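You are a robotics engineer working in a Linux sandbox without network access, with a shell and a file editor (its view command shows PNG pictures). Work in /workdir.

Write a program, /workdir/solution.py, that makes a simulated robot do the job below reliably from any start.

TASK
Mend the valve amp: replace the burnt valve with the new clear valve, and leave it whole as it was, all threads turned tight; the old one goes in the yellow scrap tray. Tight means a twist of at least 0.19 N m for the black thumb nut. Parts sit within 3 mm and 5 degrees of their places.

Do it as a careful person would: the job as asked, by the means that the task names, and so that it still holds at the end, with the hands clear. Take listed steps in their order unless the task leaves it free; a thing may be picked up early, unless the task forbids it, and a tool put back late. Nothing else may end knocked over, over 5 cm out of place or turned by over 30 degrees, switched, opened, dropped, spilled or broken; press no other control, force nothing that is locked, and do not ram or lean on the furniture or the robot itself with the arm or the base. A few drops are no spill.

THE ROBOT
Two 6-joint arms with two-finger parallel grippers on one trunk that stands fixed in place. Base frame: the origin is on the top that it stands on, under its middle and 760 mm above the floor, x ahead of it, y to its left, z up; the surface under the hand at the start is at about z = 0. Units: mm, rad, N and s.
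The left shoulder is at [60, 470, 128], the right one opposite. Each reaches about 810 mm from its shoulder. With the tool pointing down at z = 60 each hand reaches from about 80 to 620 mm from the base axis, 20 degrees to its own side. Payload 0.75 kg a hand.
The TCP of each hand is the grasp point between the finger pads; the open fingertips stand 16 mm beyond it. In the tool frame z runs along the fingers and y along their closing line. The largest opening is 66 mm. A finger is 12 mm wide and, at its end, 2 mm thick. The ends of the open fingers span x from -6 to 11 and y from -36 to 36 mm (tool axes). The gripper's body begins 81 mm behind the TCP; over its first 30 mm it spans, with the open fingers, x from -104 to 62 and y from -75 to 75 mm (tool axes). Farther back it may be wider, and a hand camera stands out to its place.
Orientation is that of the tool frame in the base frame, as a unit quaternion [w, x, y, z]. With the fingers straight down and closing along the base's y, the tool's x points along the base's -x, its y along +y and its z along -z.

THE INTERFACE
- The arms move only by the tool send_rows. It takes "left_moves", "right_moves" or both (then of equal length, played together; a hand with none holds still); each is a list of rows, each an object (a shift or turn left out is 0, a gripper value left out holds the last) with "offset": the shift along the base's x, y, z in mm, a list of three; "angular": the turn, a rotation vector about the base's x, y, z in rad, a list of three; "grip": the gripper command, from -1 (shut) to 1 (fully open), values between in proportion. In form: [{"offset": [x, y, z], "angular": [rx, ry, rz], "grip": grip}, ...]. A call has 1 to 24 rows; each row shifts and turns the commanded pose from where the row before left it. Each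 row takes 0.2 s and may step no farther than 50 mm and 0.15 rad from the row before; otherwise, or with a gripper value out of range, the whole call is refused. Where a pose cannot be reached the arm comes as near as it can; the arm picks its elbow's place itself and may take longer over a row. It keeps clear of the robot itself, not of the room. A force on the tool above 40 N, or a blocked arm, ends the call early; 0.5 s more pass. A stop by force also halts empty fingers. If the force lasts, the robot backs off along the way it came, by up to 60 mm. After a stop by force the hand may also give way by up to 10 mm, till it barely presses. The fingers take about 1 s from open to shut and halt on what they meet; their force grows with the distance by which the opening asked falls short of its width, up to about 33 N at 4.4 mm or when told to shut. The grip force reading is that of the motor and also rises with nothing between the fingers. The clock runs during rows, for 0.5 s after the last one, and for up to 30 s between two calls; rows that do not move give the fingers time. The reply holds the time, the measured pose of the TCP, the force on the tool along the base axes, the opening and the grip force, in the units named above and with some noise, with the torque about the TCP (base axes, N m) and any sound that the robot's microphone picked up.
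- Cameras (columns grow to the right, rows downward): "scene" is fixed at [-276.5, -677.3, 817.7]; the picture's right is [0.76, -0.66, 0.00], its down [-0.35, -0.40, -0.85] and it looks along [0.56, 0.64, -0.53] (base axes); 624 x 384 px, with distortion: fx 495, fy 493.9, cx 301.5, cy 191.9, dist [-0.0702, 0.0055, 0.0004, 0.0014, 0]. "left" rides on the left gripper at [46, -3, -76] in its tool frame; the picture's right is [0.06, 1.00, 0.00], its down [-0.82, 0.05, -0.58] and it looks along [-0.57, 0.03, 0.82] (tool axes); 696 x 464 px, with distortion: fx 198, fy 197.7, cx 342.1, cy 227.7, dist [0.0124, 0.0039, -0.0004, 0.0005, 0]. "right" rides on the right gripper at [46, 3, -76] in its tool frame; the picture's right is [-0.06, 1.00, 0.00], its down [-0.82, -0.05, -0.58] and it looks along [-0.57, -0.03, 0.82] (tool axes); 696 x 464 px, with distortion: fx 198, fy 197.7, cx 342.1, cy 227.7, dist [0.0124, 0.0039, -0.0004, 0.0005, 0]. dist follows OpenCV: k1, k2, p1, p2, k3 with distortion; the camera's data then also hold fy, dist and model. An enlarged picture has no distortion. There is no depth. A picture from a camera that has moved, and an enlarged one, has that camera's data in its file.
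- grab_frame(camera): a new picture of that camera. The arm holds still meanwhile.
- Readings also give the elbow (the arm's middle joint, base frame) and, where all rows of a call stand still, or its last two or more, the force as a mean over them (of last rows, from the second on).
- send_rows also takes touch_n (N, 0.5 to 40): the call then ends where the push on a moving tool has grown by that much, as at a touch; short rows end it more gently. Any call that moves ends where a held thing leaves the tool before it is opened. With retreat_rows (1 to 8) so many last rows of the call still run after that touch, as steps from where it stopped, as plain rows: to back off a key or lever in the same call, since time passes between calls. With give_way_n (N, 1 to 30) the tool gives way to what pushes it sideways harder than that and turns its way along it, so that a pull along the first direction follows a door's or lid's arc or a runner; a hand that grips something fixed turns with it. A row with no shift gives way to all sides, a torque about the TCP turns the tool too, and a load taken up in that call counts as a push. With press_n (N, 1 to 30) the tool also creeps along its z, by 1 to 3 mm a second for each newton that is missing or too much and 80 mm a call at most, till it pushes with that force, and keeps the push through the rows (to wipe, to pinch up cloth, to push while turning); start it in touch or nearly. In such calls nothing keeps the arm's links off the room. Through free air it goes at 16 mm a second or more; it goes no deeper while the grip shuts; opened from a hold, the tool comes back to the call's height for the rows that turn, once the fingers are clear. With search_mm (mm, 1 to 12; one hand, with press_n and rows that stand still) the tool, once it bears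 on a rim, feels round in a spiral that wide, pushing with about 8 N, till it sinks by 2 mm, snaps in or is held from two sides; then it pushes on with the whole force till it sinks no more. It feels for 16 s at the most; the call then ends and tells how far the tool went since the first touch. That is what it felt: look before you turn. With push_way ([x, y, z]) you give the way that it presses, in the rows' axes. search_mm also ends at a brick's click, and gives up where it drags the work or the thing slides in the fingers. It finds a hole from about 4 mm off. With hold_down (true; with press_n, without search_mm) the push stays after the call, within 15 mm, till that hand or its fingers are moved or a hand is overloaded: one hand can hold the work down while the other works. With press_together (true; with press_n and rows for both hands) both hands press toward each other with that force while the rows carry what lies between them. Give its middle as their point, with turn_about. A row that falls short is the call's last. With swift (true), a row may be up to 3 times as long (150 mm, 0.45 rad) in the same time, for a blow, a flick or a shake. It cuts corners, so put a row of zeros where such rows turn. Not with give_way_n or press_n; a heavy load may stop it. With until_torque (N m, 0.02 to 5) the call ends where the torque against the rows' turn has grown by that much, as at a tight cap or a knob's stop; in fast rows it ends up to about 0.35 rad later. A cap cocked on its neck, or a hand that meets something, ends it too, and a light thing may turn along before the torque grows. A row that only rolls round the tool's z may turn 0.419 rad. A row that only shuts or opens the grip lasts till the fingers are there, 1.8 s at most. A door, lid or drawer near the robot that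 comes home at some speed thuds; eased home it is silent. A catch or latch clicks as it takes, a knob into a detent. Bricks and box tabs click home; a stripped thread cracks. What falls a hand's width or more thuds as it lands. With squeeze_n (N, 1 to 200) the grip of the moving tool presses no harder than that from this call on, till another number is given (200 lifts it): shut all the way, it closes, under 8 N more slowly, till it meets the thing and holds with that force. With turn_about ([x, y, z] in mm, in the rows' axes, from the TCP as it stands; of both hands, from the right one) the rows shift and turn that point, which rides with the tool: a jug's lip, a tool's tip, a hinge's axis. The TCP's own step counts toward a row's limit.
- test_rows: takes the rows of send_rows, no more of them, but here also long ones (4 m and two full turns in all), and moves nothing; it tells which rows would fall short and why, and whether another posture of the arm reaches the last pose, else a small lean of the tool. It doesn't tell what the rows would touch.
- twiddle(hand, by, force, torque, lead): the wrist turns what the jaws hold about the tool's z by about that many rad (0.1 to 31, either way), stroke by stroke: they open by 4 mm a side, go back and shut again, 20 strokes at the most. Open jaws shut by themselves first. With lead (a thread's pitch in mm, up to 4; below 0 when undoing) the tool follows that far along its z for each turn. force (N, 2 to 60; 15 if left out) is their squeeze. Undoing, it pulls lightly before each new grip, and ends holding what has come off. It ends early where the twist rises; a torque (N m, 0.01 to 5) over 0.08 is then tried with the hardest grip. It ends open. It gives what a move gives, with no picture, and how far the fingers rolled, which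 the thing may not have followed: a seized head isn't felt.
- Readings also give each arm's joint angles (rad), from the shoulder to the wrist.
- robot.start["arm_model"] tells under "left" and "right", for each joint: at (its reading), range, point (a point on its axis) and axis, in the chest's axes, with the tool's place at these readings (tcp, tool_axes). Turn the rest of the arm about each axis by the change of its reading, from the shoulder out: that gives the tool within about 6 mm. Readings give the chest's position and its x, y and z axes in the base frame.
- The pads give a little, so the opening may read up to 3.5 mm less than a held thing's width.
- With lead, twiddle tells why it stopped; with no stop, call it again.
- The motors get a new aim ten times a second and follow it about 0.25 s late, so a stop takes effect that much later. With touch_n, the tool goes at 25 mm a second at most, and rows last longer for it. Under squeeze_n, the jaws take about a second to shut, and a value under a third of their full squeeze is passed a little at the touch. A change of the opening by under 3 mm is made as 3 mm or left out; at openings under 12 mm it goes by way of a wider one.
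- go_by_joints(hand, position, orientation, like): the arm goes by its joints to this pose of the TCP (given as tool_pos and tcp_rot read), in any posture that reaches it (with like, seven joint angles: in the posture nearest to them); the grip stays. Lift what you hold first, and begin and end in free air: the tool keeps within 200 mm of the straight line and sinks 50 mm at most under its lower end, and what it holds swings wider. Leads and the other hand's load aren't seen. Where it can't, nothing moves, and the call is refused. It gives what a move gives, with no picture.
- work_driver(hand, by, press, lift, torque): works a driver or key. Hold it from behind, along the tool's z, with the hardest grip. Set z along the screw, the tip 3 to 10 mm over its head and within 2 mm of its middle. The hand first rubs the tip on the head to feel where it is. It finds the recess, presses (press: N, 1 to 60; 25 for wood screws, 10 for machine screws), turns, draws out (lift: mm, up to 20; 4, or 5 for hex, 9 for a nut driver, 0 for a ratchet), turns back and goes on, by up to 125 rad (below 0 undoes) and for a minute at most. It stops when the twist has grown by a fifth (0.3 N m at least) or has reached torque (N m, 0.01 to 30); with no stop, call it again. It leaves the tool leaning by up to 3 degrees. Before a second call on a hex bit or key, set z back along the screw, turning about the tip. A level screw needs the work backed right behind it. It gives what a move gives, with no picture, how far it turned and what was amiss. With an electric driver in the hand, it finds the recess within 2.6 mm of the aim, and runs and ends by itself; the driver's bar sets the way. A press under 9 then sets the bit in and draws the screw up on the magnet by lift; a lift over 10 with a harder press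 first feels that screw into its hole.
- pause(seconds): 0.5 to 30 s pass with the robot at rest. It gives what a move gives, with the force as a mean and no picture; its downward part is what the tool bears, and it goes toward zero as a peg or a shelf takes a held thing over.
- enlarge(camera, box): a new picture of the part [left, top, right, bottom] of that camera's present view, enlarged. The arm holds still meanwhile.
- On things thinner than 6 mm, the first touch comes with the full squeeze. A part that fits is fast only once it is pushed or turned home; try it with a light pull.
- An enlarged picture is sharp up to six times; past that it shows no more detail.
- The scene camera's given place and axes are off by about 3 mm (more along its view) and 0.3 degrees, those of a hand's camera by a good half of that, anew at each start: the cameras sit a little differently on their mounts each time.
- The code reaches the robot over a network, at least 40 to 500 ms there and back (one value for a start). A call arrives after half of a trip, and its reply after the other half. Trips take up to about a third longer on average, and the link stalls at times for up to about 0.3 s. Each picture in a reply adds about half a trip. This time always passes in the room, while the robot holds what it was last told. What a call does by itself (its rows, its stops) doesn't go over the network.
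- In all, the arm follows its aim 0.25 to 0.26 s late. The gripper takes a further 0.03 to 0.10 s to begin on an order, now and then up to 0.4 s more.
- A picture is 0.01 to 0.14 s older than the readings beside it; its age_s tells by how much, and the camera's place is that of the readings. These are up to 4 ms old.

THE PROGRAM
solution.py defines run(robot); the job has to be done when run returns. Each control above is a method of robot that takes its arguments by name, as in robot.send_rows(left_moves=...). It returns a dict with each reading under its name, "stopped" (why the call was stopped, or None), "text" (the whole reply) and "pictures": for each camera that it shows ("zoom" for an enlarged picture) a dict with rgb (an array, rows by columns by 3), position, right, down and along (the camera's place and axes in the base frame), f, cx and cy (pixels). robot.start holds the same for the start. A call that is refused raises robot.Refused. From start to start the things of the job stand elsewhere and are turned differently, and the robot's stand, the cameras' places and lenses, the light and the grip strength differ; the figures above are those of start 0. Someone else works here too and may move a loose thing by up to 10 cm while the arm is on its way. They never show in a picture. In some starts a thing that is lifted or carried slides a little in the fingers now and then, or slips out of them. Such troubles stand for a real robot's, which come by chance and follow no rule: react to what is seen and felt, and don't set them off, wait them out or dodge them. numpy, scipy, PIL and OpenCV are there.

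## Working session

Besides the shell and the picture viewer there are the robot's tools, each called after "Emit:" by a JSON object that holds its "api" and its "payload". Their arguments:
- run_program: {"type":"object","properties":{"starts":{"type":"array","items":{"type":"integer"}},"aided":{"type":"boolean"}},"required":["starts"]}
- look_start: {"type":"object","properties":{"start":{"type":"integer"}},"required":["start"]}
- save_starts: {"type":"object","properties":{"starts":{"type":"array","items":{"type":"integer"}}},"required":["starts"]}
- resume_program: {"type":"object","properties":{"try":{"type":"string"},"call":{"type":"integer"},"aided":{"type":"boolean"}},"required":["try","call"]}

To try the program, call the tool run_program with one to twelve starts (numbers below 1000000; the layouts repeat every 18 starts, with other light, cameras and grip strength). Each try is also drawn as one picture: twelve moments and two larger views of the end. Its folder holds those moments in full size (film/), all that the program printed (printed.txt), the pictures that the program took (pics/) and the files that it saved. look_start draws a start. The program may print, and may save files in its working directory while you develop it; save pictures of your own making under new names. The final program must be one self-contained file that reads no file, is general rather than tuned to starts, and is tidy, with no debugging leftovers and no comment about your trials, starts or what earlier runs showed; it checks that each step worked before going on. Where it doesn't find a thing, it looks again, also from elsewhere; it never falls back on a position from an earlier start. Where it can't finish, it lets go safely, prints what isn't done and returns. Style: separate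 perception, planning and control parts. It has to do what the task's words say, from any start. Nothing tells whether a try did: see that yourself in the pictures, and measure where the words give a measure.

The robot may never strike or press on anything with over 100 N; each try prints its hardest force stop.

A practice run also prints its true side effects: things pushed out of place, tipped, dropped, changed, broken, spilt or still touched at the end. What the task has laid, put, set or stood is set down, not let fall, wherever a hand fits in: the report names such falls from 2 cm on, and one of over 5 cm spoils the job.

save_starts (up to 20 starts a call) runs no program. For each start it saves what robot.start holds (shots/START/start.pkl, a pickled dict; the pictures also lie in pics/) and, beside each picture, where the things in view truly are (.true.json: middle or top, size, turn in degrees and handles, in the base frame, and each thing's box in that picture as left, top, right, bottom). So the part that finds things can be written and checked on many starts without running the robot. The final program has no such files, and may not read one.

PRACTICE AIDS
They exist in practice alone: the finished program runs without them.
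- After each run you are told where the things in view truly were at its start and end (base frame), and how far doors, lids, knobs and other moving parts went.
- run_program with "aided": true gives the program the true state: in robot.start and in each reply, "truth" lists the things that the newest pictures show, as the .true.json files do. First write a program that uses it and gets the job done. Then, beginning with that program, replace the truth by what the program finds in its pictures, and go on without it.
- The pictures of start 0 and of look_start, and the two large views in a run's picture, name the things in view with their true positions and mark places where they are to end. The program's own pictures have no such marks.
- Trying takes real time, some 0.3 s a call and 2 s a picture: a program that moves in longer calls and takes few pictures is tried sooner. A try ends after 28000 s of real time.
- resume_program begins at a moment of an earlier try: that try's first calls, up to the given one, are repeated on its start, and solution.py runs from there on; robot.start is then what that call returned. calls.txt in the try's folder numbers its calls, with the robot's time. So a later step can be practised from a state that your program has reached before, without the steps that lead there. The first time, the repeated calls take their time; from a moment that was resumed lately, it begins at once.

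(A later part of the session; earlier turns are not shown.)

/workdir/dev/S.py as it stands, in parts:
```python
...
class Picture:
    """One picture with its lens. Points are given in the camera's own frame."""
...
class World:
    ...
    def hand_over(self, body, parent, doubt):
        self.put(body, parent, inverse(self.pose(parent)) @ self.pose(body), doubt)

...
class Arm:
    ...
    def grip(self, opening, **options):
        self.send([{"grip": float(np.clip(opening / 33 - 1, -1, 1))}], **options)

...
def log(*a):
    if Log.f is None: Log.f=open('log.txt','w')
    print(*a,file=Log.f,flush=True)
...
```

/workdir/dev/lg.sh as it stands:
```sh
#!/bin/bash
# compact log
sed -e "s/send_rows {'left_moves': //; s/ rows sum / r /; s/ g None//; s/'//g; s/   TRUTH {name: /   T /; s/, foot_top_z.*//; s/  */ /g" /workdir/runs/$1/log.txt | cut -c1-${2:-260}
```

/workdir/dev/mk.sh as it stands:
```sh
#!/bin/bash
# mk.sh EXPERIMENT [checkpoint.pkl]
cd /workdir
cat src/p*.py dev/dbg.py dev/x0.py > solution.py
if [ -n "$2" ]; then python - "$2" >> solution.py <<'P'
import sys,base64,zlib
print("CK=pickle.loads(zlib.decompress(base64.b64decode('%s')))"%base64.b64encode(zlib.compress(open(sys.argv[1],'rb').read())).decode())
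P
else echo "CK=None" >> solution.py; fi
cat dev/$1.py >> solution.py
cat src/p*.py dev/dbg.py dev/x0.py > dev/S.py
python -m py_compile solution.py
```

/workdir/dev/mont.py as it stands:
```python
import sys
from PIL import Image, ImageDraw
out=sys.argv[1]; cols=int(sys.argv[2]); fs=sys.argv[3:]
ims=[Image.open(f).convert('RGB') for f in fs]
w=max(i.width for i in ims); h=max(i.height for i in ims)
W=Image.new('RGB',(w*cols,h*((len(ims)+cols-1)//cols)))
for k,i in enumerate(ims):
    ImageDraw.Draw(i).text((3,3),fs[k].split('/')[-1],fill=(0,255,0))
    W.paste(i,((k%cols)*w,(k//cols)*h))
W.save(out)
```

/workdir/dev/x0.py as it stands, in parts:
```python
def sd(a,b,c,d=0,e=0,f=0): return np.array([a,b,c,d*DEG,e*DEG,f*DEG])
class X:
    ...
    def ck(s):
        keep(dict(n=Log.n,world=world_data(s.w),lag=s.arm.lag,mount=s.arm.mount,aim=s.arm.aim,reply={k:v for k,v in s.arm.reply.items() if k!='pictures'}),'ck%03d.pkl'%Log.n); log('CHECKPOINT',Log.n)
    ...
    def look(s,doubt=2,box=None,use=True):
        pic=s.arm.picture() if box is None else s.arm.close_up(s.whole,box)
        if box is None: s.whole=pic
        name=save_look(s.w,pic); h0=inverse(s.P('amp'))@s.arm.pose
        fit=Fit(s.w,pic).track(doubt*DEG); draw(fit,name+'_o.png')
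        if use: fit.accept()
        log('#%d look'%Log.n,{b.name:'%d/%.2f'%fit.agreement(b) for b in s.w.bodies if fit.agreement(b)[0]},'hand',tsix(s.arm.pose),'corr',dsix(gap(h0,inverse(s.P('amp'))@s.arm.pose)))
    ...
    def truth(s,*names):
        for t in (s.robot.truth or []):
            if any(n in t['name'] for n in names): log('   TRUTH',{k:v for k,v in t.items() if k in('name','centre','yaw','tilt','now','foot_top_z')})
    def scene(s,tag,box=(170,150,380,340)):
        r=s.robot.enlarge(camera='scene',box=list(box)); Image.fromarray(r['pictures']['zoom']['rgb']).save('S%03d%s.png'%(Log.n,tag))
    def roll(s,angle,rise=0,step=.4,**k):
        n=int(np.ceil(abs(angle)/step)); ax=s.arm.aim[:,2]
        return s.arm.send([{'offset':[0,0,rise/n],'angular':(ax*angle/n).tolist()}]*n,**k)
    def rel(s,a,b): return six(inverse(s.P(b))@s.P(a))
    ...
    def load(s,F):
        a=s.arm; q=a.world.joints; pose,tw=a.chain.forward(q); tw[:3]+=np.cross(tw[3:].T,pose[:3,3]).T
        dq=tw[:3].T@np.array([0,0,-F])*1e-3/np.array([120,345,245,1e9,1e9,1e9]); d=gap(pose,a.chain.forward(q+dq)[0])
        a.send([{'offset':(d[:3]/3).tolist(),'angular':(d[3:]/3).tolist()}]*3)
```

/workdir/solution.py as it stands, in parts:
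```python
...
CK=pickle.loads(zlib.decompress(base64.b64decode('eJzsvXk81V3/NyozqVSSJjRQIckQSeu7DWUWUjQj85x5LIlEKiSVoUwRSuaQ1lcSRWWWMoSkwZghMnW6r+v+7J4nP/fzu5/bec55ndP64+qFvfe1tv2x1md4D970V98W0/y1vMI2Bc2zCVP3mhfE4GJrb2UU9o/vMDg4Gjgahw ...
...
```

```bash
cd /workdir; bash dev/lg.sh 019_start0 230 | grep -v "297.0, 409" 
```

```text
#382 look {board: 36/0.78, amp: 26/0.92, guard: 434/0.92, tray: 15/1.00} hand [241.52 152.59 174.55 0.19 -0.08 -90.49] corr [ 0.01 -0.04 -0.13 -0. 0.01 -0.02]
#383 1 r [-5.6 1.9 -5.2]} t 787.1 p [235.7, 152.3, 174.9] F [4.0, -5.6, -0.4] T [0.06, 0.05, -0.11] op 47.9 23.4 
#384 2 r [ 6. -2.9 -3.3]} t 788.3 p [236.6, 152.6, 172.9] F [-3.0, 3.1, -2.8] T [0.02, 0.05, -0.04] op 47.9 22.9 
#385 2 r [-3.5 -1.4 8.8]} t 789.4 p [237.5, 151.2, 173.9] F [0.7, 0.3, -3.5] T [-0.01, 0.03, 0.05] op 47.9 22.4 
 err [-1.01 0.78 0.46 -0.2 0.17 0.5 ]
#386 look {board: 35/0.86, amp: 25/1.00, guard: 434/0.94, tray: 15/1.00} hand [241.86 152.03 173.46 0.57 -0.83 -90.65] corr [ 0.13 0. -0.03 -0.07 -0.1 -0.06]
rel [-23.83 -0.76 157.5 0.12 -0.18 -0.57]
#387 3 r [-3.7 3.6 -8.9]} t 791.5 p [236.2, 151.5, 172.2] F [2.8, -2.5, -0.4] T [0.03, 0.06, -0.05] op 47.9 22.7 
#388 look {board: 30/0.97, amp: 27/0.93, guard: 435/0.96, tray: 15/0.87} hand [240.54 152.46 171.9 0.09 -0.97 -89.81] corr [ 0.02 0.12 0.12 0.02 0.01 -0.02]
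rel [-25.12 -0.36 155.96 -0.36 -0.26 0.25]
 T steel valve guard, centre: [240.0, 150.0, 161.0], yaw: -90.0, tilt: 0
#389 4 r [ 4. 1.6 -14.2]} t 793.9 p [235.7, 152.8, 163.3] F [-1.0, -1.0, -0.2] T [0.03, 0.04, 0.06] op 47.9 23.0 
#390 look {board: 30/1.00, amp: 40/0.62, guard: 435/0.92, tray: 13/1.00} hand [239.95 153.73 163.04 0.67 -0.48 -90.19] corr [-0.05 -0.05 0.04 0.01 0.06 0.02]
rel [-25.72 0.96 147.1 0.25 0.22 -0.1 ]
 T steel valve guard, centre: [239.0, 151.0, 152.0], yaw: -90.0, tilt: 1
#391 4 r [ 1.4 -0.4 -6.2]} t 796.2 p [237.2, 152.4, 158.1] F [-1.9, 0.6, 0.8] T [0.0, 0.04, -0.17] op 47.9 22.4 
#392 look {board: 30/0.90, amp: 39/0.72, guard: 432/0.95, tray: 13/1.00} hand [241.48 153.15 157.95 0.45 -0.6 -90.03] corr [ 0.1 -0.15 0.06 -0.06 0.02 -0.02]
rel [-24.17 0.38 142.01 0.02 0.1 0.05]
 T steel valve guard, centre: [241.0, 150.0, 147.0], yaw: -90.0, tilt: 0
#393 2 r [-4.3 -2.2 -3. ]} t 798.1 p [236.9, 152.2, 157.1] F [1.3, -0.6, 9.4] T [0.32, 0.11, -0.11] op 47.9 23.3 
#394 look {board: 30/0.97, amp: 64/0.72, guard: 432/0.92, tray: 14/0.93} hand [241.28 153.04 156.93 0.39 -1.01 -89.86] corr [ 0.12 0.12 -0.09 0.04 -0. 0.03]
rel [-24.34 0.27 141.02 -0.09 -0.34 0.22]
 T steel valve guard, centre: [240.0, 150.0, 146.0], yaw: -90.0, tilt: 0
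#395 1 r [0 0 0] g 1.0} t 800.2 p [236.3, 151.7, 155.7] F [0.9, -0.7, 2.0] T [0.09, 0.02, -0.04] op 65.7 0.1 
#396 6 r [ 0.6 -1.6 71.7]} t 802.2 p [236.9, 150.0, 216.3] F [0.0, -0.3, -3.0] T [-0.06, -0.05, 0.0] op 65.7 0.0 
#397 look {board: 54/1.00, amp: 106/0.92, guard: 278/0.96, tray: 27/0.93} hand [241.34 151.04 216.17 0.17 -1.03 -90.02] corr [ 0.1 -0.06 -0.08 0.04 -0.14 -0.05]
rel [-24.44 0.24 140.52 -0.21 -0.19 0.18]
 T steel valve guard, centre: [240.0, 150.0, 146.0], yaw: -90.0, tilt: 0
CHECKPOINT 397
#398 5 r [ -2.5 149.4 -6.8]} t 804.8 p [234.5, 295.1, 221.3] F [2.0, -1.7, 1.2] T [-0.01, -0.05, 0.0] op 65.7 0.1 
#399 look {board: 58/0.88, amp: 126/0.81, guard: 244/0.91, nut0: 6/0.17, nut1: 9/0.89, tray: 9/0.89} hand [239.52 299.53 220.42 -0.39 -0.36 -60.1 ] corr [-0.18 0.27 -0.92 -0.02 -0.01 -0.04]
#400 5 r [ 12.8 106.3 -70.9]} t 807.3 p [243.3, 401.6, 147.5] F [2.5, -0.5, 1.2] T [0.0, 0.07, 0.06] op 65.7 0.0 
#401 look {board: 74/0.99, amp: 103/0.65, guard: 160/0.35, nut0: 12/0.67, nut1: 12/0.33, valve1: 11/0.55} hand [246.38 407.59 146.99 -0.18 -0.17 -59.66] corr [ 0.22 -0.81 -0.42 0.1 -0.22 0.04]
#402 look {board: 48/0.92, nut0: 45/0.42, nut1: 44/0.41} hand [246.44 407.46 147. -0.18 -0.09 -59.68] corr [ 0.08 -0.13 0.03 0. 0.08 -0.02]
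[237.43 410.46 9.33 1.23 0.26 129.45] [296.91 413.1 11.36 0.58 0.31 9.15]
#403 1 r [0 0 0] g 0.21212121212121215} t 810.6 p [242.9, 402.2, 147.4] F [0.8, -0.6, 0.8] T [0.03, 0.0, 0.04] op 40.3 0.1 
#404 4 r [-10.2 2.3 -96. ]} t 812.2 p [234.8, 405.4, 54.1] F [1.9, 0.6, 2.2] T [0.05, 0.06, -0.03] op 40.3 0.1 
#405 2 r [ 1.5 -0.3 4. ]} t 813.4 p [236.0, 406.5, 56.5] F [2.4, -0.2, 0.0] T [-0.02, 0.06, -0.03] op 40.3 0.1 
 err [-1.12 -1.02 -2.12 0.02 0.4 -0.43]
#406 look {board: 53/0.98, amp: 41/0.76, nut0: 24/1.00} hand [238.79 410.89 56.29 -0.24 -0.45 -59.42] corr [ 0.3 -0.63 -0.21 -0.23 -0.07 0.14]
#407 look {board: 22/1.00, nut0: 84/0.62} hand [238.67 410.96 56.01 -0.34 -0.48 -59.42] corr [-0.13 0.06 -0.3 -0.11 -0.02 0. ]
[237.37 410.46 9.41]
 T black thumb nut, centre: [237.0, 409.0, 17.0], yaw: 96.0, tilt: 0
#408 5 r [ -3. 1. -32.1]} t 816.6 p [233.6, 407.2, 27.4] F [-0.2, 2.3, 4.9] T [0.01, 0.06, -0.01] op 40.3 0.1 
#409 2 r [ 3.3 -1.2 3.9]} t 817.8 p [235.5, 406.5, 29.0] F [2.5, 0.0, -1.3] T [0.05, 0.02, 0.0] op 40.3 0.0 
#410 2 r [-1.9 2.1 -5. ]} t 818.9 p [235.4, 405.8, 27.1] F [-2.2, -1.2, 11.3] T [-0.01, 0.23, 0.0] op 39.9 0.0 
 err [-0.33 0.85 0.55 0.26 0.19 -0.15]
#411 look {board: 45/1.00, amp: 38/0.84, nut0: 35/0.60} hand [237.72 409.43 26.85 -0.38 -0.03 -59.87] corr [ 0.02 -0.19 -0.02 -0.13 0.16 -0.02]
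#412 1 r [0 0 0] g -1.0, squeeze_n: 20} t 821.4 p [235.1, 405.6, 27.1] F [-1.4, -0.2, 14.3] T [0.11, 0.18, 0.07] op 22.4 17.8 
#413 look {board: 38/1.00, amp: 29/0.83, nut0: 14/0.64} hand [237.44 409.23 26.84 -0.45 0.17 -59.91] corr [ 0.05 -0.04 0.02 -0.03 0.05 0.01]
#414 look {board: 9/1.00, nut0: 46/0.54} hand [237.45 409.22 26.85 -0.45 0.18 -59.92] corr [ 0. -0.01 0.03 -0. 0. -0. ]
[ 0.95 0.01 16.91 -179.21 14.7 1.63]
#415 6 r [ 6.4 -2.8 27.1]} t 824.7 p [235.8, 406.5, 47.9] F [-0.4, -0.4, -2.7] T [-0.01, -0.05, 0.04] op 22.4 19.9 
#416 6 r [ -2.5 -4.6 167.6]} t 826.7 p [241.0, 404.1, 212.7] F [-0.8, 0.2, -3.0] T [0.01, -0.04, 0.0] op 22.4 19.2 
#417 look {board: 58/0.84, amp: 20/0.85, nut0: 16/1.00, nut1: 9/0.33} hand [244.17 411.18 213.14 0.09 -0.31 -59.86] corr [ 0.09 0.12 0.4 -0.11 -0.14 0.2 ]
#418 14 r [ -5.6 -167.9 -2.8]} t 831.0 p [233.0, 234.9, 213.0] F [-1.9, 2.3, -1.9] T [-0.03, -0.05, -0.05] op 22.4 19.6 
#419 look {board: 38/0.97, amp: 51/0.84, guard: 235/0.98, nut0: 16/1.00, tray: 4/0.75} hand [238.27 237.31 213. 1.22 1.07 29.66] corr [ 0.32 -0.39 0.09 -0.05 0.16 0.07]
#420 go_by_joints {hand: left, position: [232.999854674004, 234.90007281912966, 213.00008286097818], orientation: [-0.03199110011025136, -0.2649261460641492, 0.9637332175503066, 0.002998672283933117], like: [0.897, -0.201, 0.0, 1.
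 TEXT []
#421 1 r [ 2.9 11.1 -9.5]} t 833.7 p [235.5, 245.0, 198.7] F [2.5, -3.1, 0.7] T [0.03, 0.06, 0.04] op 22.4 19.5 
#422 2 r [ 0.1 -6.9 7.5]} t 834.9 p [235.4, 243.1, 199.6] F [0.2, 0.7, -3.5] T [0.02, 0.02, -0.04] op 22.4 19.9 
 err [ 0.5 -0.4 2.02 -0.35 0.11 0.09]
#423 look {board: 33/1.00, amp: 51/0.86, guard: 235/0.99, nut0: 16/1.00, tray: 2/1.00} hand [240.54 245.99 199.9 1.02 -0.8 29.62] corr [-0.1 0.36 0.05 0.02 -0.01 -0.09]
#424 look {board: 18/0.61, amp: 27/1.00, guard: 284/1.00, nut0: 46/0.85} hand [240.54 245.84 199.58 0.99 -0.81 29.66] corr [ 0.01 -0.17 -0.32 -0.03 -0. 0.03]
rel [ -25.6 92.68 170.82 0.42 0.36 -140.88] [ 1.05 -0.13 16.7 -179.21 14.7 1.51]
 T black thumb nut, centre: [239.0, 242.0, 189.0], yaw: -174.0, tilt: 1
#425 3 r [ 1.2 2.7 -24.9]} t 837.8 p [235.8, 241.2, 184.0] F [0.2, -0.8, 2.1] T [0.03, 0.08, -0.02] op 22.4 19.0 
#426 2 r [-0.8 2.8 6.5]} t 839.0 p [235.6, 243.1, 185.4] F [3.1, -3.5, 2.1] T [0.06, 0.04, 0.0] op 22.4 18.9 
#427 2 r [ 3.7 -4.3 -1.9]} t 840.2 p [235.9, 242.6, 183.9] F [-3.3, 1.6, -2.4] T [-0.05, -0.06, 0.07] op 22.4 19.4 
#428 2 r [-1.7 3.6 2.2]} t 841.4 p [237.2, 243.2, 186.1] F [1.9, -2.8, 0.2] T [0.05, 0.03, 0.01] op 22.4 19.2 
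 err [-1.04 -0.67 -1.37 0.04 0.43 -0.06]
#429 look {board: 36/0.97, amp: 52/0.90, guard: 238/0.99, nut0: 16/0.88, tray: 1/1.00} hand [242.48 245.92 186.47 0.51 -1.04 29.7 ] corr [ 0.25 0.01 0.35 -0.07 -0.01 -0.02]
#430 look {board: 20/0.60, amp: 23/1.00, guard: 272/1.00, nut0: 46/0.85} hand [242.53 245.79 186.16 0.46 -1.02 29.73] corr [ 0.06 -0.14 -0.31 -0.05 0.02 0.03]
rel [ -23.53 92.48 157.45 0.52 -0.38 -140.81]
 T black thumb nut, centre: [241.0, 242.0, 176.0], yaw: -174.0, tilt: 1
CHECKPOINT 430
#431 5 r [ -3.8 -3.7 -12.1]} t 844.6 p [236.2, 242.3, 180.1] F [0.6, 0.0, 4.1] T [0.05, 0.07, 0.01] op 22.4 19.9 
rel [ -24.73 91.64 151.38 -0.05 -0.01 -140.97]
 T black thumb nut, centre: [239.0, 241.0, 169.0], yaw: -174.0, tilt: 1
#432 3 r [-0.3 0.4 -4.4]} t 846.0 p [236.3, 242.7, 175.4] F [0.8, 0.4, 1.6] T [0.08, 0.02, 0.03] op 22.4 19.4 
rel [ -24.68 92.04 146.69 -0.06 -0. -141.02]
 T black thumb nut, centre: [239.0, 242.0, 165.0], yaw: -174.0, tilt: 1
#433 2 r [-0.4 -0. -1.7]} t 847.2 p [236.4, 243.1, 174.5] F [2.4, 1.6, 9.1] T [0.13, 0.16, -0.07] op 22.4 19.5 
rel [ -24.54 92.47 145.82 0.11 0.13 -141.03]
 T black thumb nut, centre: [240.0, 242.0, 164.0], yaw: -174.0, tilt: 0
#434 look {board: 36/1.00, amp: 48/0.88, guard: 243/0.97, nut0: 16/0.62, valve1: 2/0.00} hand [241.67 245.62 174.73 0.71 -0.5 29.48] corr [ 0.04 -0.06 0.2 -0.01 0.09 -0.03]
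CHECKPOINT 434
#435 3 r [-0.5 0.6 -1.8]} t 849.4 p [236.3, 243.1, 174.5] F [2.9, 0.2, 9.9] T [0.07, 0.29, -0.08] op 22.4 20.0 
#436 1 r [0 0 0] g -1.0, squeeze_n: 10} t 850.3 p [236.3, 243.1, 174.4] F [2.8, -0.4, 11.1] T [0.16, 0.08, -0.01] op 22.4 10.8 
#437 3 r [ 0. 0. -0.2]} t 851.7 p [236.4, 241.5, 174.1] F [2.2, 1.1, 6.3] T [-0.05, 0.01, 0.02] op 22.4 10.7 
rel [-24.87 91.99 145.48 -0.05 -0.93 151.59]
#438 look {board: 53/1.00, amp: 62/0.85, guard: 31/0.97, nut0: 16/0.56, nut1: 8/0.38, valve1: 2/0.50} hand [241.26 244.18 174.22 0.22 -0.98 -37.87] corr [0. 0. 0. 0. 0. 0.]
 T black thumb nut, centre: [240.0, 242.0, 164.0], yaw: 119.0, tilt: 0
#439 3 r [ 0. 0. -0.2]} t 854.0 p [234.8, 241.0, 173.9] F [1.5, -0.9, 6.4] T [-0.14, -0.09, 0.02] op 22.4 10.6 
rel [-25.43 92.04 145.28 0.44 -1.69 82.73]
#440 look {board: 55/0.49, amp: 93/0.87, guard: 164/0.84, nut0: 16/0.62} hand [ 239.68 243.68 174. 0.3 -0.78 -106.73] corr [0. 0. 0. 0. 0. 0.]
 T black thumb nut, centre: [240.0, 242.0, 164.0], yaw: 50.0, tilt: 0
#441 3 r [ 0. 0. -0.2]} t 856.1 p [233.8, 242.0, 173.3] F [-1.4, 1.9, 6.1] T [-0.16, -0.09, 0.06] op 22.4 10.6 
rel [-25.59 92.36 144.68 0.92 -1.63 13.81]
#442 look {board: 20/0.90, amp: 87/0.79, guard: 121/0.94, nut0: 16/0.50, nut1: 9/0.22, valve1: 3/1.00, valve2: 4/0.75, tray: 10/0.10} hand [ 238.72 244.7 173.39 0.72 -0.51 -175.64] corr [0. 0. 0. 0. 0. 0.]
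 T black thumb nut, centre: [240.0, 242.0, 163.0], yaw: -19.0, tilt: 0
CHECKPOINT 442
```

```bash
cd /workdir; cat > dev/x10.py <<'E'
def run(robot):
    x=X(robot,CK); a=x.arm; w=x.w; b=x.b
    x.load(-4)
    w.hand_over(b['nut0'],b['amp'],sd(.3,.3,1))
    for i in range(9):
        a.grip(34); x.roll(w.joints[5]-2.6,0); log('J6',w.joints[5],'hand',x.rel('hand','amp'))
        a.grip(0,squeeze_n=8); q=w.joints[5]
        ok=x.roll(5.2,-.83,until_torque=.1); log('turned',q-w.joints[5],'hand',x.rel('hand','amp')); x.look(1,use=False); x.truth('nut')
        if not ok or i==4: x.ck()
        if not ok: break
    a.grip(0,squeeze_n=200)
    for i in range(14):
        q=w.joints[5]; x.roll(.04); log('turned',q-w.joints[5], a.torque@a.aim[:,2])
        if abs(a.torque[2])>.4: break
    x.ck()
E
bash dev/mk.sh x10 runs/019_start0/ck442.pkl
```

```text
(no output)
```

Emit:
{"api": "resume_program", "payload": {"try": "019_start0", "call": 442, "aided": true}}

```text
start 0: the program ran to its end; ended at 937 s after 41 calls; force stops 0; side effects: amp guard is still touched; amp nut1 is still touched; picture: runs/020_start0/film.png
truly, at the start (base frame, mm): red valve amp middle [258.0, 150.0, 88.0], turned -90.0 degrees; steel valve guard middle [240.0, 150.0, 146.0], turned -90.0 degrees; clear valve middle [240.0, 186.0, 103.0], turned -90.0 degrees; clear valve middle [220.0, -35.0, 54.0], turned -90.0 degrees; black thumb nut middle [240.0, 242.0, 158.0], turned -90.0 degrees; black thumb nut middle [240.0, 58.0, 158.0], turned -90.0 degrees; burnt valve middle [240.0, 114.0, 103.0], turned -90.0 degrees; amp scrap top [309.0, -82.0, 15.0], turned -90.0 degrees; music box lid middle [268.0, -630.0, 80.0], turned to -0.0 degrees (shut 0.0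, open 100.0); coffee mill crank middle [490.0, -383.0, 101.0], turned to 0.0 degrees (shut 0.0, open 360.0); valve amp leaflet middle [464.0, 356.0, 133.0], turned -90.0 degrees; coffee bean jar middle [470.0, -470.0, 50.0], turned -90.0 degrees; music box crank middle [280.0, -657.0, 40.0], turned to 0.0 degrees (shut 0.0, open 360.0); music box middle [270.0, -630.0, 38.0], turned -90.0 degrees; coffee pot middle [270.0, -263.0, 45.0], turned 90.0 degrees; tea glass middle [450.0, -620.0, 43.0], turned 90.0 degrees
truly, at the end (base frame, mm): red valve amp middle [258.0, 150.0, 88.0], turned -90.0 degrees; steel valve guard middle [239.0, 150.0, 146.0], turned -90.0 degrees; clear valve middle [239.0, 186.0, 103.0], turned -90.0 degrees; clear valve middle [239.0, 114.0, 103.0], turned -87.0 degrees; black thumb nut middle [297.0, 409.0, 17.0], turned -94.0 degrees; black thumb nut middle [239.0, 242.0, 160.0], turned 148.0 degrees; burnt valve middle [304.0, -71.0, 31.0], turned -158.0 degrees; amp scrap top [309.0, -83.0, 15.0], turned -90.0 degrees; repair work board middle [265.0, 150.0, 13.0], turned -90.0 degrees; valve amp leaflet middle [464.0, 356.0, 133.0], turned -90.0 degrees; music box lid middle [268.0, -630.0, 80.0], turned to -0.0 degrees (shut 0.0, open 100.0); coffee mill crank middle [490.0, -383.0, 101.0], turned to 0.0 degrees (shut 0.0, open 360.0); coffee bean jar middle [470.0, -470.0, 50.0], turned -90.0 degrees; music box crank middle [280.0, -657.0, 40.0], turned to 0.0 degrees (shut 0.0, open 360.0); music box middle [270.0, -630.0, 38.0], turned -90.0 degrees; coffee pot middle [270.0, -263.0, 45.0], turned 90.0 degrees
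truly, parts that move: music box lid turns from 0 (shut) to 100 (open) degrees: -0 at the start, -0 to -0 on the way, -0 at the end; coffee mill crank turns from 0 (shut) to 360 (open) degrees: 0 at the start, 0 to 0 on the way, 0 at the end; music box crank turns from 0 (shut) to 360 (open) degrees: 0 at the start, 0 to 0 on the way, 0 at the end
```

```bash
cd /workdir; bash dev/lg.sh 020_start0 260 | grep -v "297.0, 409\|look" 
```

```text
#443 3 r [ 0.7 -0.8 2.4]} t 857.9 p [233.9, 241.8, 173.2] F [1.4, 0.8, 6.1] T [0.03, 0.02, 0.01] op 22.4 11.2 
#444 1 r [0 0 0] g 0.030303030303030276} t 859.1 p [233.4, 241.7, 172.7] F [1.9, -0.9, 2.0] T [0.0, 0.06, 0.01] op 33.4 0.1 
#445 12 r [0. 0. 0.]} t 862.3 p [232.8, 240.7, 171.7] F [-0.6, 1.4, 0.8] T [0.0, -0.04, -0.01] op 33.4 0.1 
J6 2.588207259655797 hand [ -27.81 90.58 159.72 -133.06 119.8 0.39]
#446 1 r [0 0 0] g -1.0, squeeze_n: 8} t 864.1 p [235.1, 241.6, 171.2] F [2.2, -1.0, 2.2] T [0.04, -0.02, 0.0] op 22.8 8.7 
#447 13 r [ 0. 0. -0.8], until_torque: 0.1} t 869.1 p [235.7, 242.1, 170.6] F [2.6, -1.2, 0.2] T [-0.01, -0.01, 0.06] op 22.8 8.8 
turned 5.1802169768624164 hand [ -24.93 91.97 158.7 -176.21 31.6 -1.18]
 T black thumb nut, centre: [239.0, 242.0, 163.0], yaw: 47.0, tilt: 0
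#449 1 r [0 0 0] g 0.030303030303030276} t 871.0 p [234.7, 241.1, 170.5] F [0.6, 0.1, 0.4] T [0.04, 0.01, 0.01] op 33.8 0.1 
#450 14 r [0. 0. 0.]} t 874.6 p [234.1, 241.2, 170.3] F [1.0, -0.8, 1.0] T [-0.02, -0.02, -0.02] op 33.8 0.1 
J6 2.5893116915436747 hand [ -26.53 91.09 158.33 -133.38 119.45 0.22]
#451 1 r [0 0 0] g -1.0, squeeze_n: 8} t 876.2 p [235.1, 241.6, 170.4] F [1.5, 0.1, 0.0] T [0.1, -0.03, -0.02] op 24.3 6.9 
#452 13 r [ 0. 0. -0.8], until_torque: 0.1} t 881.1 p [235.4, 242.0, 169.5] F [1.2, 1.1, 3.1] T [0.04, 0.03, 0.06] op 24.3 6.9 
turned 5.183260732277494 hand [ -25.23 91.87 157.59 -176.28 31.24 -1.01]
 T black thumb nut, centre: [239.0, 242.0, 162.0], yaw: 111.0, tilt: 0
#454 1 r [0 0 0] g 0.030303030303030276} t 883.0 p [234.5, 241.1, 169.7] F [0.5, -1.4, 1.2] T [0.02, -0.03, 0.07] op 34.6 0.1 
#455 13 r [0. 0. 0.]} t 886.4 p [232.3, 241.4, 168.7] F [0.1, 0.8, 1.3] T [0.0, 0.01, -0.05] op 34.6 0.7 
J6 2.581960942576493 hand [ -28.31 91.28 156.72 -132.69 120.22 0.41]
#456 1 r [0 0 0] g -1.0, squeeze_n: 8} t 888.4 p [234.9, 242.0, 168.9] F [1.0, 0.8, 3.6] T [0.04, 0.0, -0.06] op 23.2 8.5 
#457 13 r [ 0. 0. -0.8], until_torque: 0.1} t 894.1 p [235.5, 241.9, 168.9] F [0.5, 0.9, 4.6] T [0.0, -0.02, 0.06] op 22.8 7.5 
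turned 5.194180949038267 hand [ -25.14 91.76 156.99 -176.15 32.52 -1.16]
 T black thumb nut, centre: [239.0, 242.0, 161.0], yaw: -178.0, tilt: 0
#459 1 r [0 0 0] g 0.030303030303030276} t 896.0 p [235.6, 242.4, 169.0] F [0.6, 1.1, 5.7] T [-0.07, -0.05, 0.08] op 33.4 0.1 
#460 14 r [0. 0. 0.]} t 899.5 p [232.6, 239.8, 169.0] F [0.2, -0.2, 5.5] T [0.06, 0.04, -0.11] op 33.8 0.0 
J6 2.5839284563781426 hand [ -28.04 89.65 157.02 -132.77 120.31 -0.32]
#461 1 r [0 0 0] g -1.0, squeeze_n: 8} t 901.5 p [235.1, 240.7, 168.7] F [2.2, -0.8, 2.4] T [-0.12, 0.01, -0.04] op 24.7 8.5 
#462 13 r [ 0. 0. -0.8], until_torque: 0.1} t 907.3 p [235.7, 241.6, 168.7] F [1.2, 0.7, 6.4] T [0.02, -0.04, 0.09] op 24.3 8.2 
turned 5.1877744409209585 hand [ -24.96 91.45 156.79 -176.55 31.71 -1.52]
 T black thumb nut, centre: [239.0, 242.0, 160.0], yaw: -113.0, tilt: 0
#464 1 r [0 0 0] g 0.030303030303030276} t 909.2 p [236.6, 243.1, 168.9] F [1.1, 3.3, 6.3] T [-0.12, 0.02, -0.04] op 33.8 0.2 
#465 13 r [0. 0. 0.]} t 912.7 p [230.4, 239.1, 168.7] F [-2.9, 1.6, 8.5] T [-0.12, -0.03, -0.21] op 34.6 0.4 
J6 2.5792781857113343 hand [ -30.23 88.95 156.67 -132.43 121.04 -0.31]
#466 1 r [0 0 0] g -1.0, squeeze_n: 8} t 918.4 p [234.2, 240.6, 168.8] F [-0.2, 2.0, 7.6] T [-0.07, 0.05, -0.11] op 24.7 5.3 
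#467 13 r [ 0. 0. -0.8], until_torque: 0.1} t 920.7 p [234.1, 241.9, 168.6] F [0.5, -0.5, 3.9] T [0.07, 0.08, -0.06] op 22.8 6.9 STOP stopped in row 4 (left hand): the torque grew by the amount asked; the commanded pose is now the measured one {stopped in row 
 TEXT [stopped in row 4 (left hand): the torque grew by the amount asked; the commanded pose is now the measured one]
turned 1.2955607520772932 hand [-26.53 91.75 156.68 -34.27 175.59 0.46]
 T black thumb nut, centre: [239.0, 242.0, 160.0], yaw: 179.0, tilt: 0
CHECKPOINT 468
#469 1 r [0 0 0] g -1.0, squeeze_n: 200} t 922.9 p [234.1, 241.9, 168.6] F [0.0, -0.5, 2.2] T [0.05, 0.07, -0.03] op 22.0 31.9 
#470 1 r [0. 0. 0.]} t 923.9 p [234.1, 242.0, 168.6] F [-0.4, 1.0, 4.2] T [-0.14, -0.16, 0.06] op 22.0 30.7 
turned 0.031161897190167265 -0.0510560497721545
#471 1 r [0. 0. 0.]} t 924.8 p [234.1, 242.0, 168.6] F [-0.2, 2.0, 1.2] T [-0.12, -0.23, 0.09] op 22.0 31.1 
turned 0.04397565696905348 -0.0797148757124223
#472 1 r [0. 0. 0.]} t 925.8 p [234.1, 242.0, 168.6] F [0.1, 1.5, -0.5] T [0.01, -0.18, 0.09] op 22.0 31.3 
turned 0.03939284021370226 -0.08522678445747926
#473 1 r [0. 0. 0.]} t 926.8 p [234.1, 242.0, 168.6] F [-1.6, 2.0, -0.1] T [-0.24, -0.11, 0.13] op 22.0 31.4 
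turned 0.03246524323244948 -0.11921602605910071
#474 1 r [0. 0. 0.]} t 927.7 p [234.1, 242.0, 168.7] F [-1.2, 3.3, 0.2] T [-0.1, -0.14, 0.11] op 22.0 31.5 
turned 0.047309218110687556 -0.10283598423608253
#475 1 r [0. 0. 0.]} t 928.7 p [234.1, 242.0, 168.7] F [-1.8, 2.5, 0.2] T [-0.19, -0.13, 0.11] op 22.0 31.8 
turned 0.03051538265689757 -0.10026185599445668
#476 1 r [0. 0. 0.]} t 929.7 p [234.1, 242.1, 168.7] F [-2.3, 1.3, -0.1] T [-0.11, -0.16, 0.09] op 22.0 30.8 
turned 0.048917790012860785 -0.08198017107283304
#477 1 r [0. 0. 0.]} t 930.6 p [234.1, 242.1, 168.7] F [-1.1, 1.3, 0.1] T [-0.06, -0.21, 0.09] op 22.0 31.5 
turned 0.04201056598883823 -0.08217319162359249
#478 1 r [0. 0. 0.]} t 931.6 p [234.1, 242.1, 168.7] F [0.1, 1.0, -1.1] T [-0.27, -0.05, 0.1] op 22.0 31.4 
turned 0.03314320037612717 -0.0899619231961163
#479 1 r [0. 0. 0.]} t 932.6 p [234.1, 242.2, 168.7] F [-1.2, 1.5, -0.5] T [-0.1, -0.19, 0.09] op 22.0 30.7 
turned 0.05275158848276951 -0.08146210237042022
#480 1 r [0. 0. 0.]} t 933.6 p [234.1, 242.2, 168.7] F [-1.1, 3.4, -1.2] T [-0.18, -0.18, 0.07] op 22.0 31.2 
turned 0.03254024798885613 -0.059222714810978086
#481 1 r [0. 0. 0.]} t 934.5 p [234.1, 242.2, 168.6] F [-1.8, 2.7, -0.2] T [-0.11, -0.19, 0.09] op 22.0 30.8 
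turned 0.04200470276980295 -0.08114516185398597
#482 1 r [0. 0. 0.]} t 935.5 p [234.1, 242.2, 168.6] F [-1.2, 3.1, 0.3] T [-0.13, -0.16, 0.11] op 22.0 31.0 
turned 0.04177948349668925 -0.10132848987421508
#483 1 r [0. 0. 0.]} t 936.5 p [234.1, 242.2, 168.6] F [0.5, 1.7, -0.3] T [-0.11, -0.16, 0.05] op 22.0 30.6 
turned 0.040149248447562846 -0.04201577140433197
CHECKPOINT 483
```

```bash
cd /workdir/dev; python mont.py ../v/m.png 2 ../runs/019_start0/L402_o.png ../runs/019_start0/L407_o.png ../runs/019_start0/L414_o.png ../runs/019_start0/L430_o.png; python - <<'E'
import json,glob
for s in range(18):
    d=json.load(open(glob.glob('../shots/%d/pics/*scene.true.json'%s)[0])); T=d if isinstance(d,list) else d.get('things',d)
    print(s,[(t['name'][:9],t.get('centre'),t.get('yaw')) for t in T if any(k in t['name'] for k in('red valve','burnt','scrap','board'))])
E
```

```text
0 [('red valve', [258.0, 150.0, 88.0], -90.0), ('burnt val', [240.0, 114.0, 103.0], -90.0), ('amp scrap', None, -90.0)]
1 [('red valve', [258.0, 150.0, 88.0], -90.0), ('burnt val', [240.0, 114.0, 103.0], -90.0), ('amp scrap', None, -90.0)]
2 [('red valve', [258.0, 150.0, 88.0], -90.0), ('burnt val', [240.0, 114.0, 103.0], -90.0), ('amp scrap', None, -90.0)]
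3 [('red valve', [258.0, 150.0, 88.0], -90.0), ('burnt val', [240.0, 114.0, 103.0], -90.0), ('amp scrap', None, -90.0)]
4 [('red valve', [258.0, 150.0, 88.0], -90.0), ('burnt val', [240.0, 114.0, 103.0], -90.0), ('amp scrap', None, -90.0)]
5 [('red valve', [258.0, 150.0, 88.0], -90.0), ('burnt val', [240.0, 114.0, 103.0], -90.0), ('amp scrap', None, -90.0)]
6 [('red valve', [258.0, 150.0, 88.0], -90.0), ('burnt val', [240.0, 114.0, 103.0], -90.0), ('amp scrap', None, -90.0)]
7 [('red valve', [258.0, 150.0, 88.0], -90.0), ('burnt val', [240.0, 114.0, 103.0], -90.0), ('amp scrap', None, -90.0)]
8 [('red valve', [258.0, 150.0, 88.0], -90.0), ('burnt val', [240.0, 114.0, 103.0], -90.0), ('amp scrap', None, -90.0)]
9 [('red valve', [258.0, 150.0, 88.0], -90.0), ('burnt val', [240.0, 114.0, 103.0], -90.0), ('amp scrap', None, -90.0)]
10 [('red valve', [258.0, 150.0, 88.0], -90.0), ('burnt val', [240.0, 114.0, 103.0], -90.0), ('amp scrap', None, -90.0)]
11 [('red valve', [258.0, 150.0, 88.0], -90.0), ('burnt val', [240.0, 114.0, 103.0], -90.0), ('amp scrap', None, -90.0)]
12 [('red valve', [258.0, 150.0, 88.0], -90.0), ('burnt val', [240.0, 114.0, 103.0], -90.0), ('amp scrap', None, -90.0)]
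13 [('red valve', [258.0, 150.0, 88.0], -90.0), ('burnt val', [240.0, 114.0, 103.0], -90.0), ('amp scrap', None, -90.0)]
14 [('red valve', [258.0, 150.0, 88.0], -90.0), ('burnt val', [240.0, 114.0, 103.0], -90.0), ('amp scrap', None, -90.0)]
15 [('red valve', [258.0, 150.0, 88.0], -90.0), ('burnt val', [240.0, 114.0, 103.0], -90.0), ('amp scrap', None, -90.0)]
16 [('red valve', [258.0, 150.0, 88.0], -90.0), ('burnt val', [240.0, 114.0, 103.0], -90.0), ('amp scrap', None, -90.0)]
17 [('red valve', [258.0, 150.0, 88.0], -90.0), ('burnt val', [240.0, 114.0, 103.0], -90.0), ('amp scrap', None, -90.0)]
```

View /workdir/v/m.png

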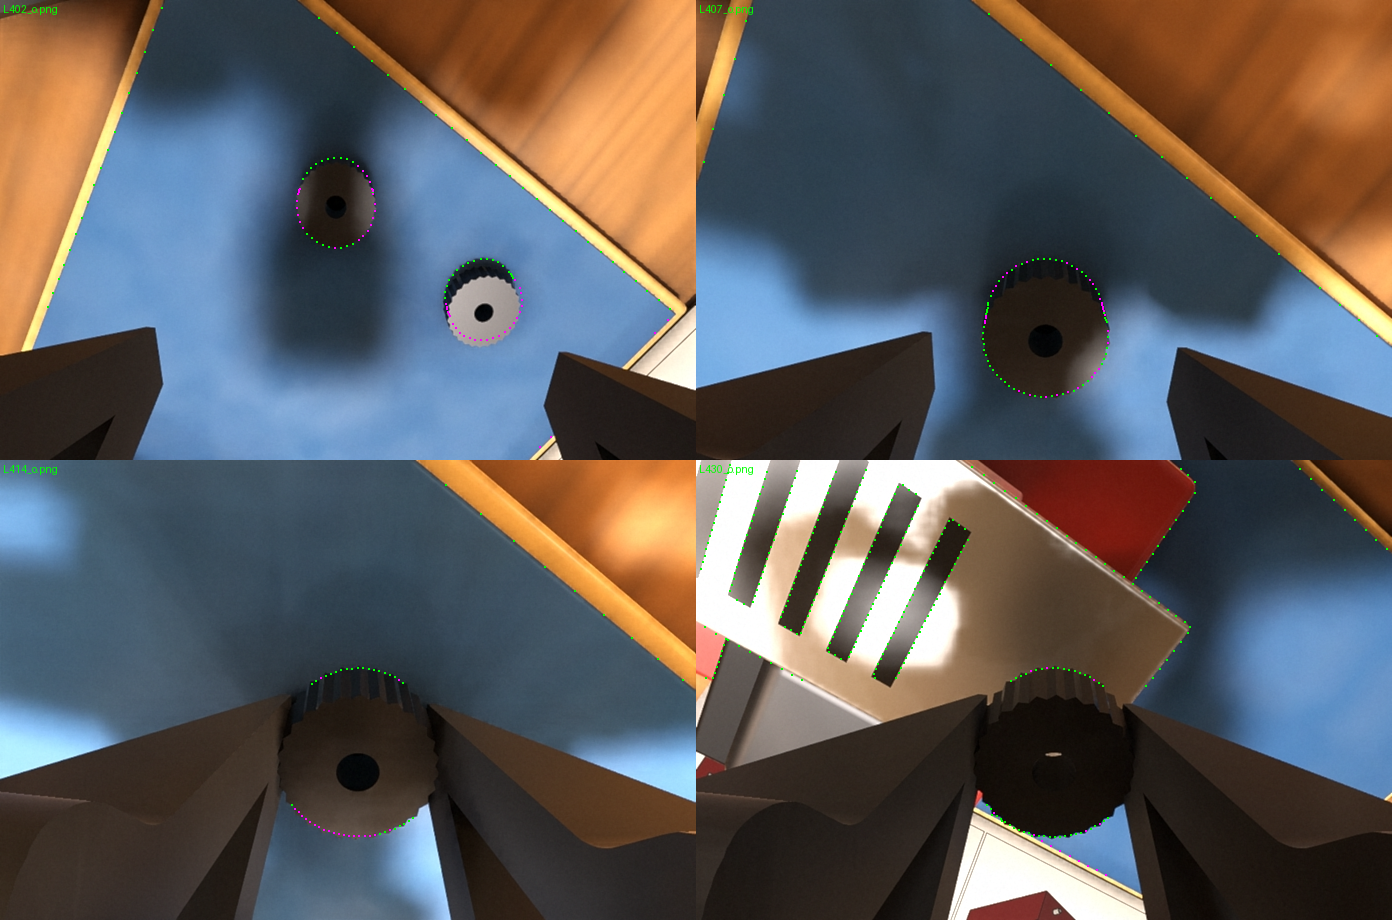

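```bash
cd /workdir/dev; cat > t11.py <<'E'
from S import *
def masks(rgb):
    hsv=cv2.cvtColor(cv2.GaussianBlur(rgb,(0,0),.8)/255,cv2.COLOR_RGB2HSV); h,s,v=hsv.transpose(2,0,1)
    near=lambda c,w: abs((h-c+180)%360-180)<w
    return near(0,13)&(s>.4)&(v>.1), near(50,11)&(s>.55)&(v>.3), near(210,30)&(s>.2)&(v>.08)
for cam in('scene','left'):
  rows=[]
  for s in range(18):
    d=pickle.load(open('../shots/%d/start.pkl'%s,'rb')); p=Picture(d['pictures'][cam]); r,y,b=masks(p.rgb)
    m=(p.rgb*.35); m[r]=(255,0,0); m[y]=(255,255,0); m[b]=(0,80,255)
    if cam=='scene': im=np.vstack([p.rgb[150:370,130:430],m[150:370,130:430]])
    else: im=cv2.resize(np.vstack([p.rgb,m]),(300,400),interpolation=cv2.INTER_AREA)
    rows.append(im)
  Image.fromarray(np.vstack([np.hstack(rows[i:i+6]) for i in(0,6,12)]).astype(np.uint8)).save('../v/c_%s.png'%cam)
E
python t11.py
```

```text
(no output)
```

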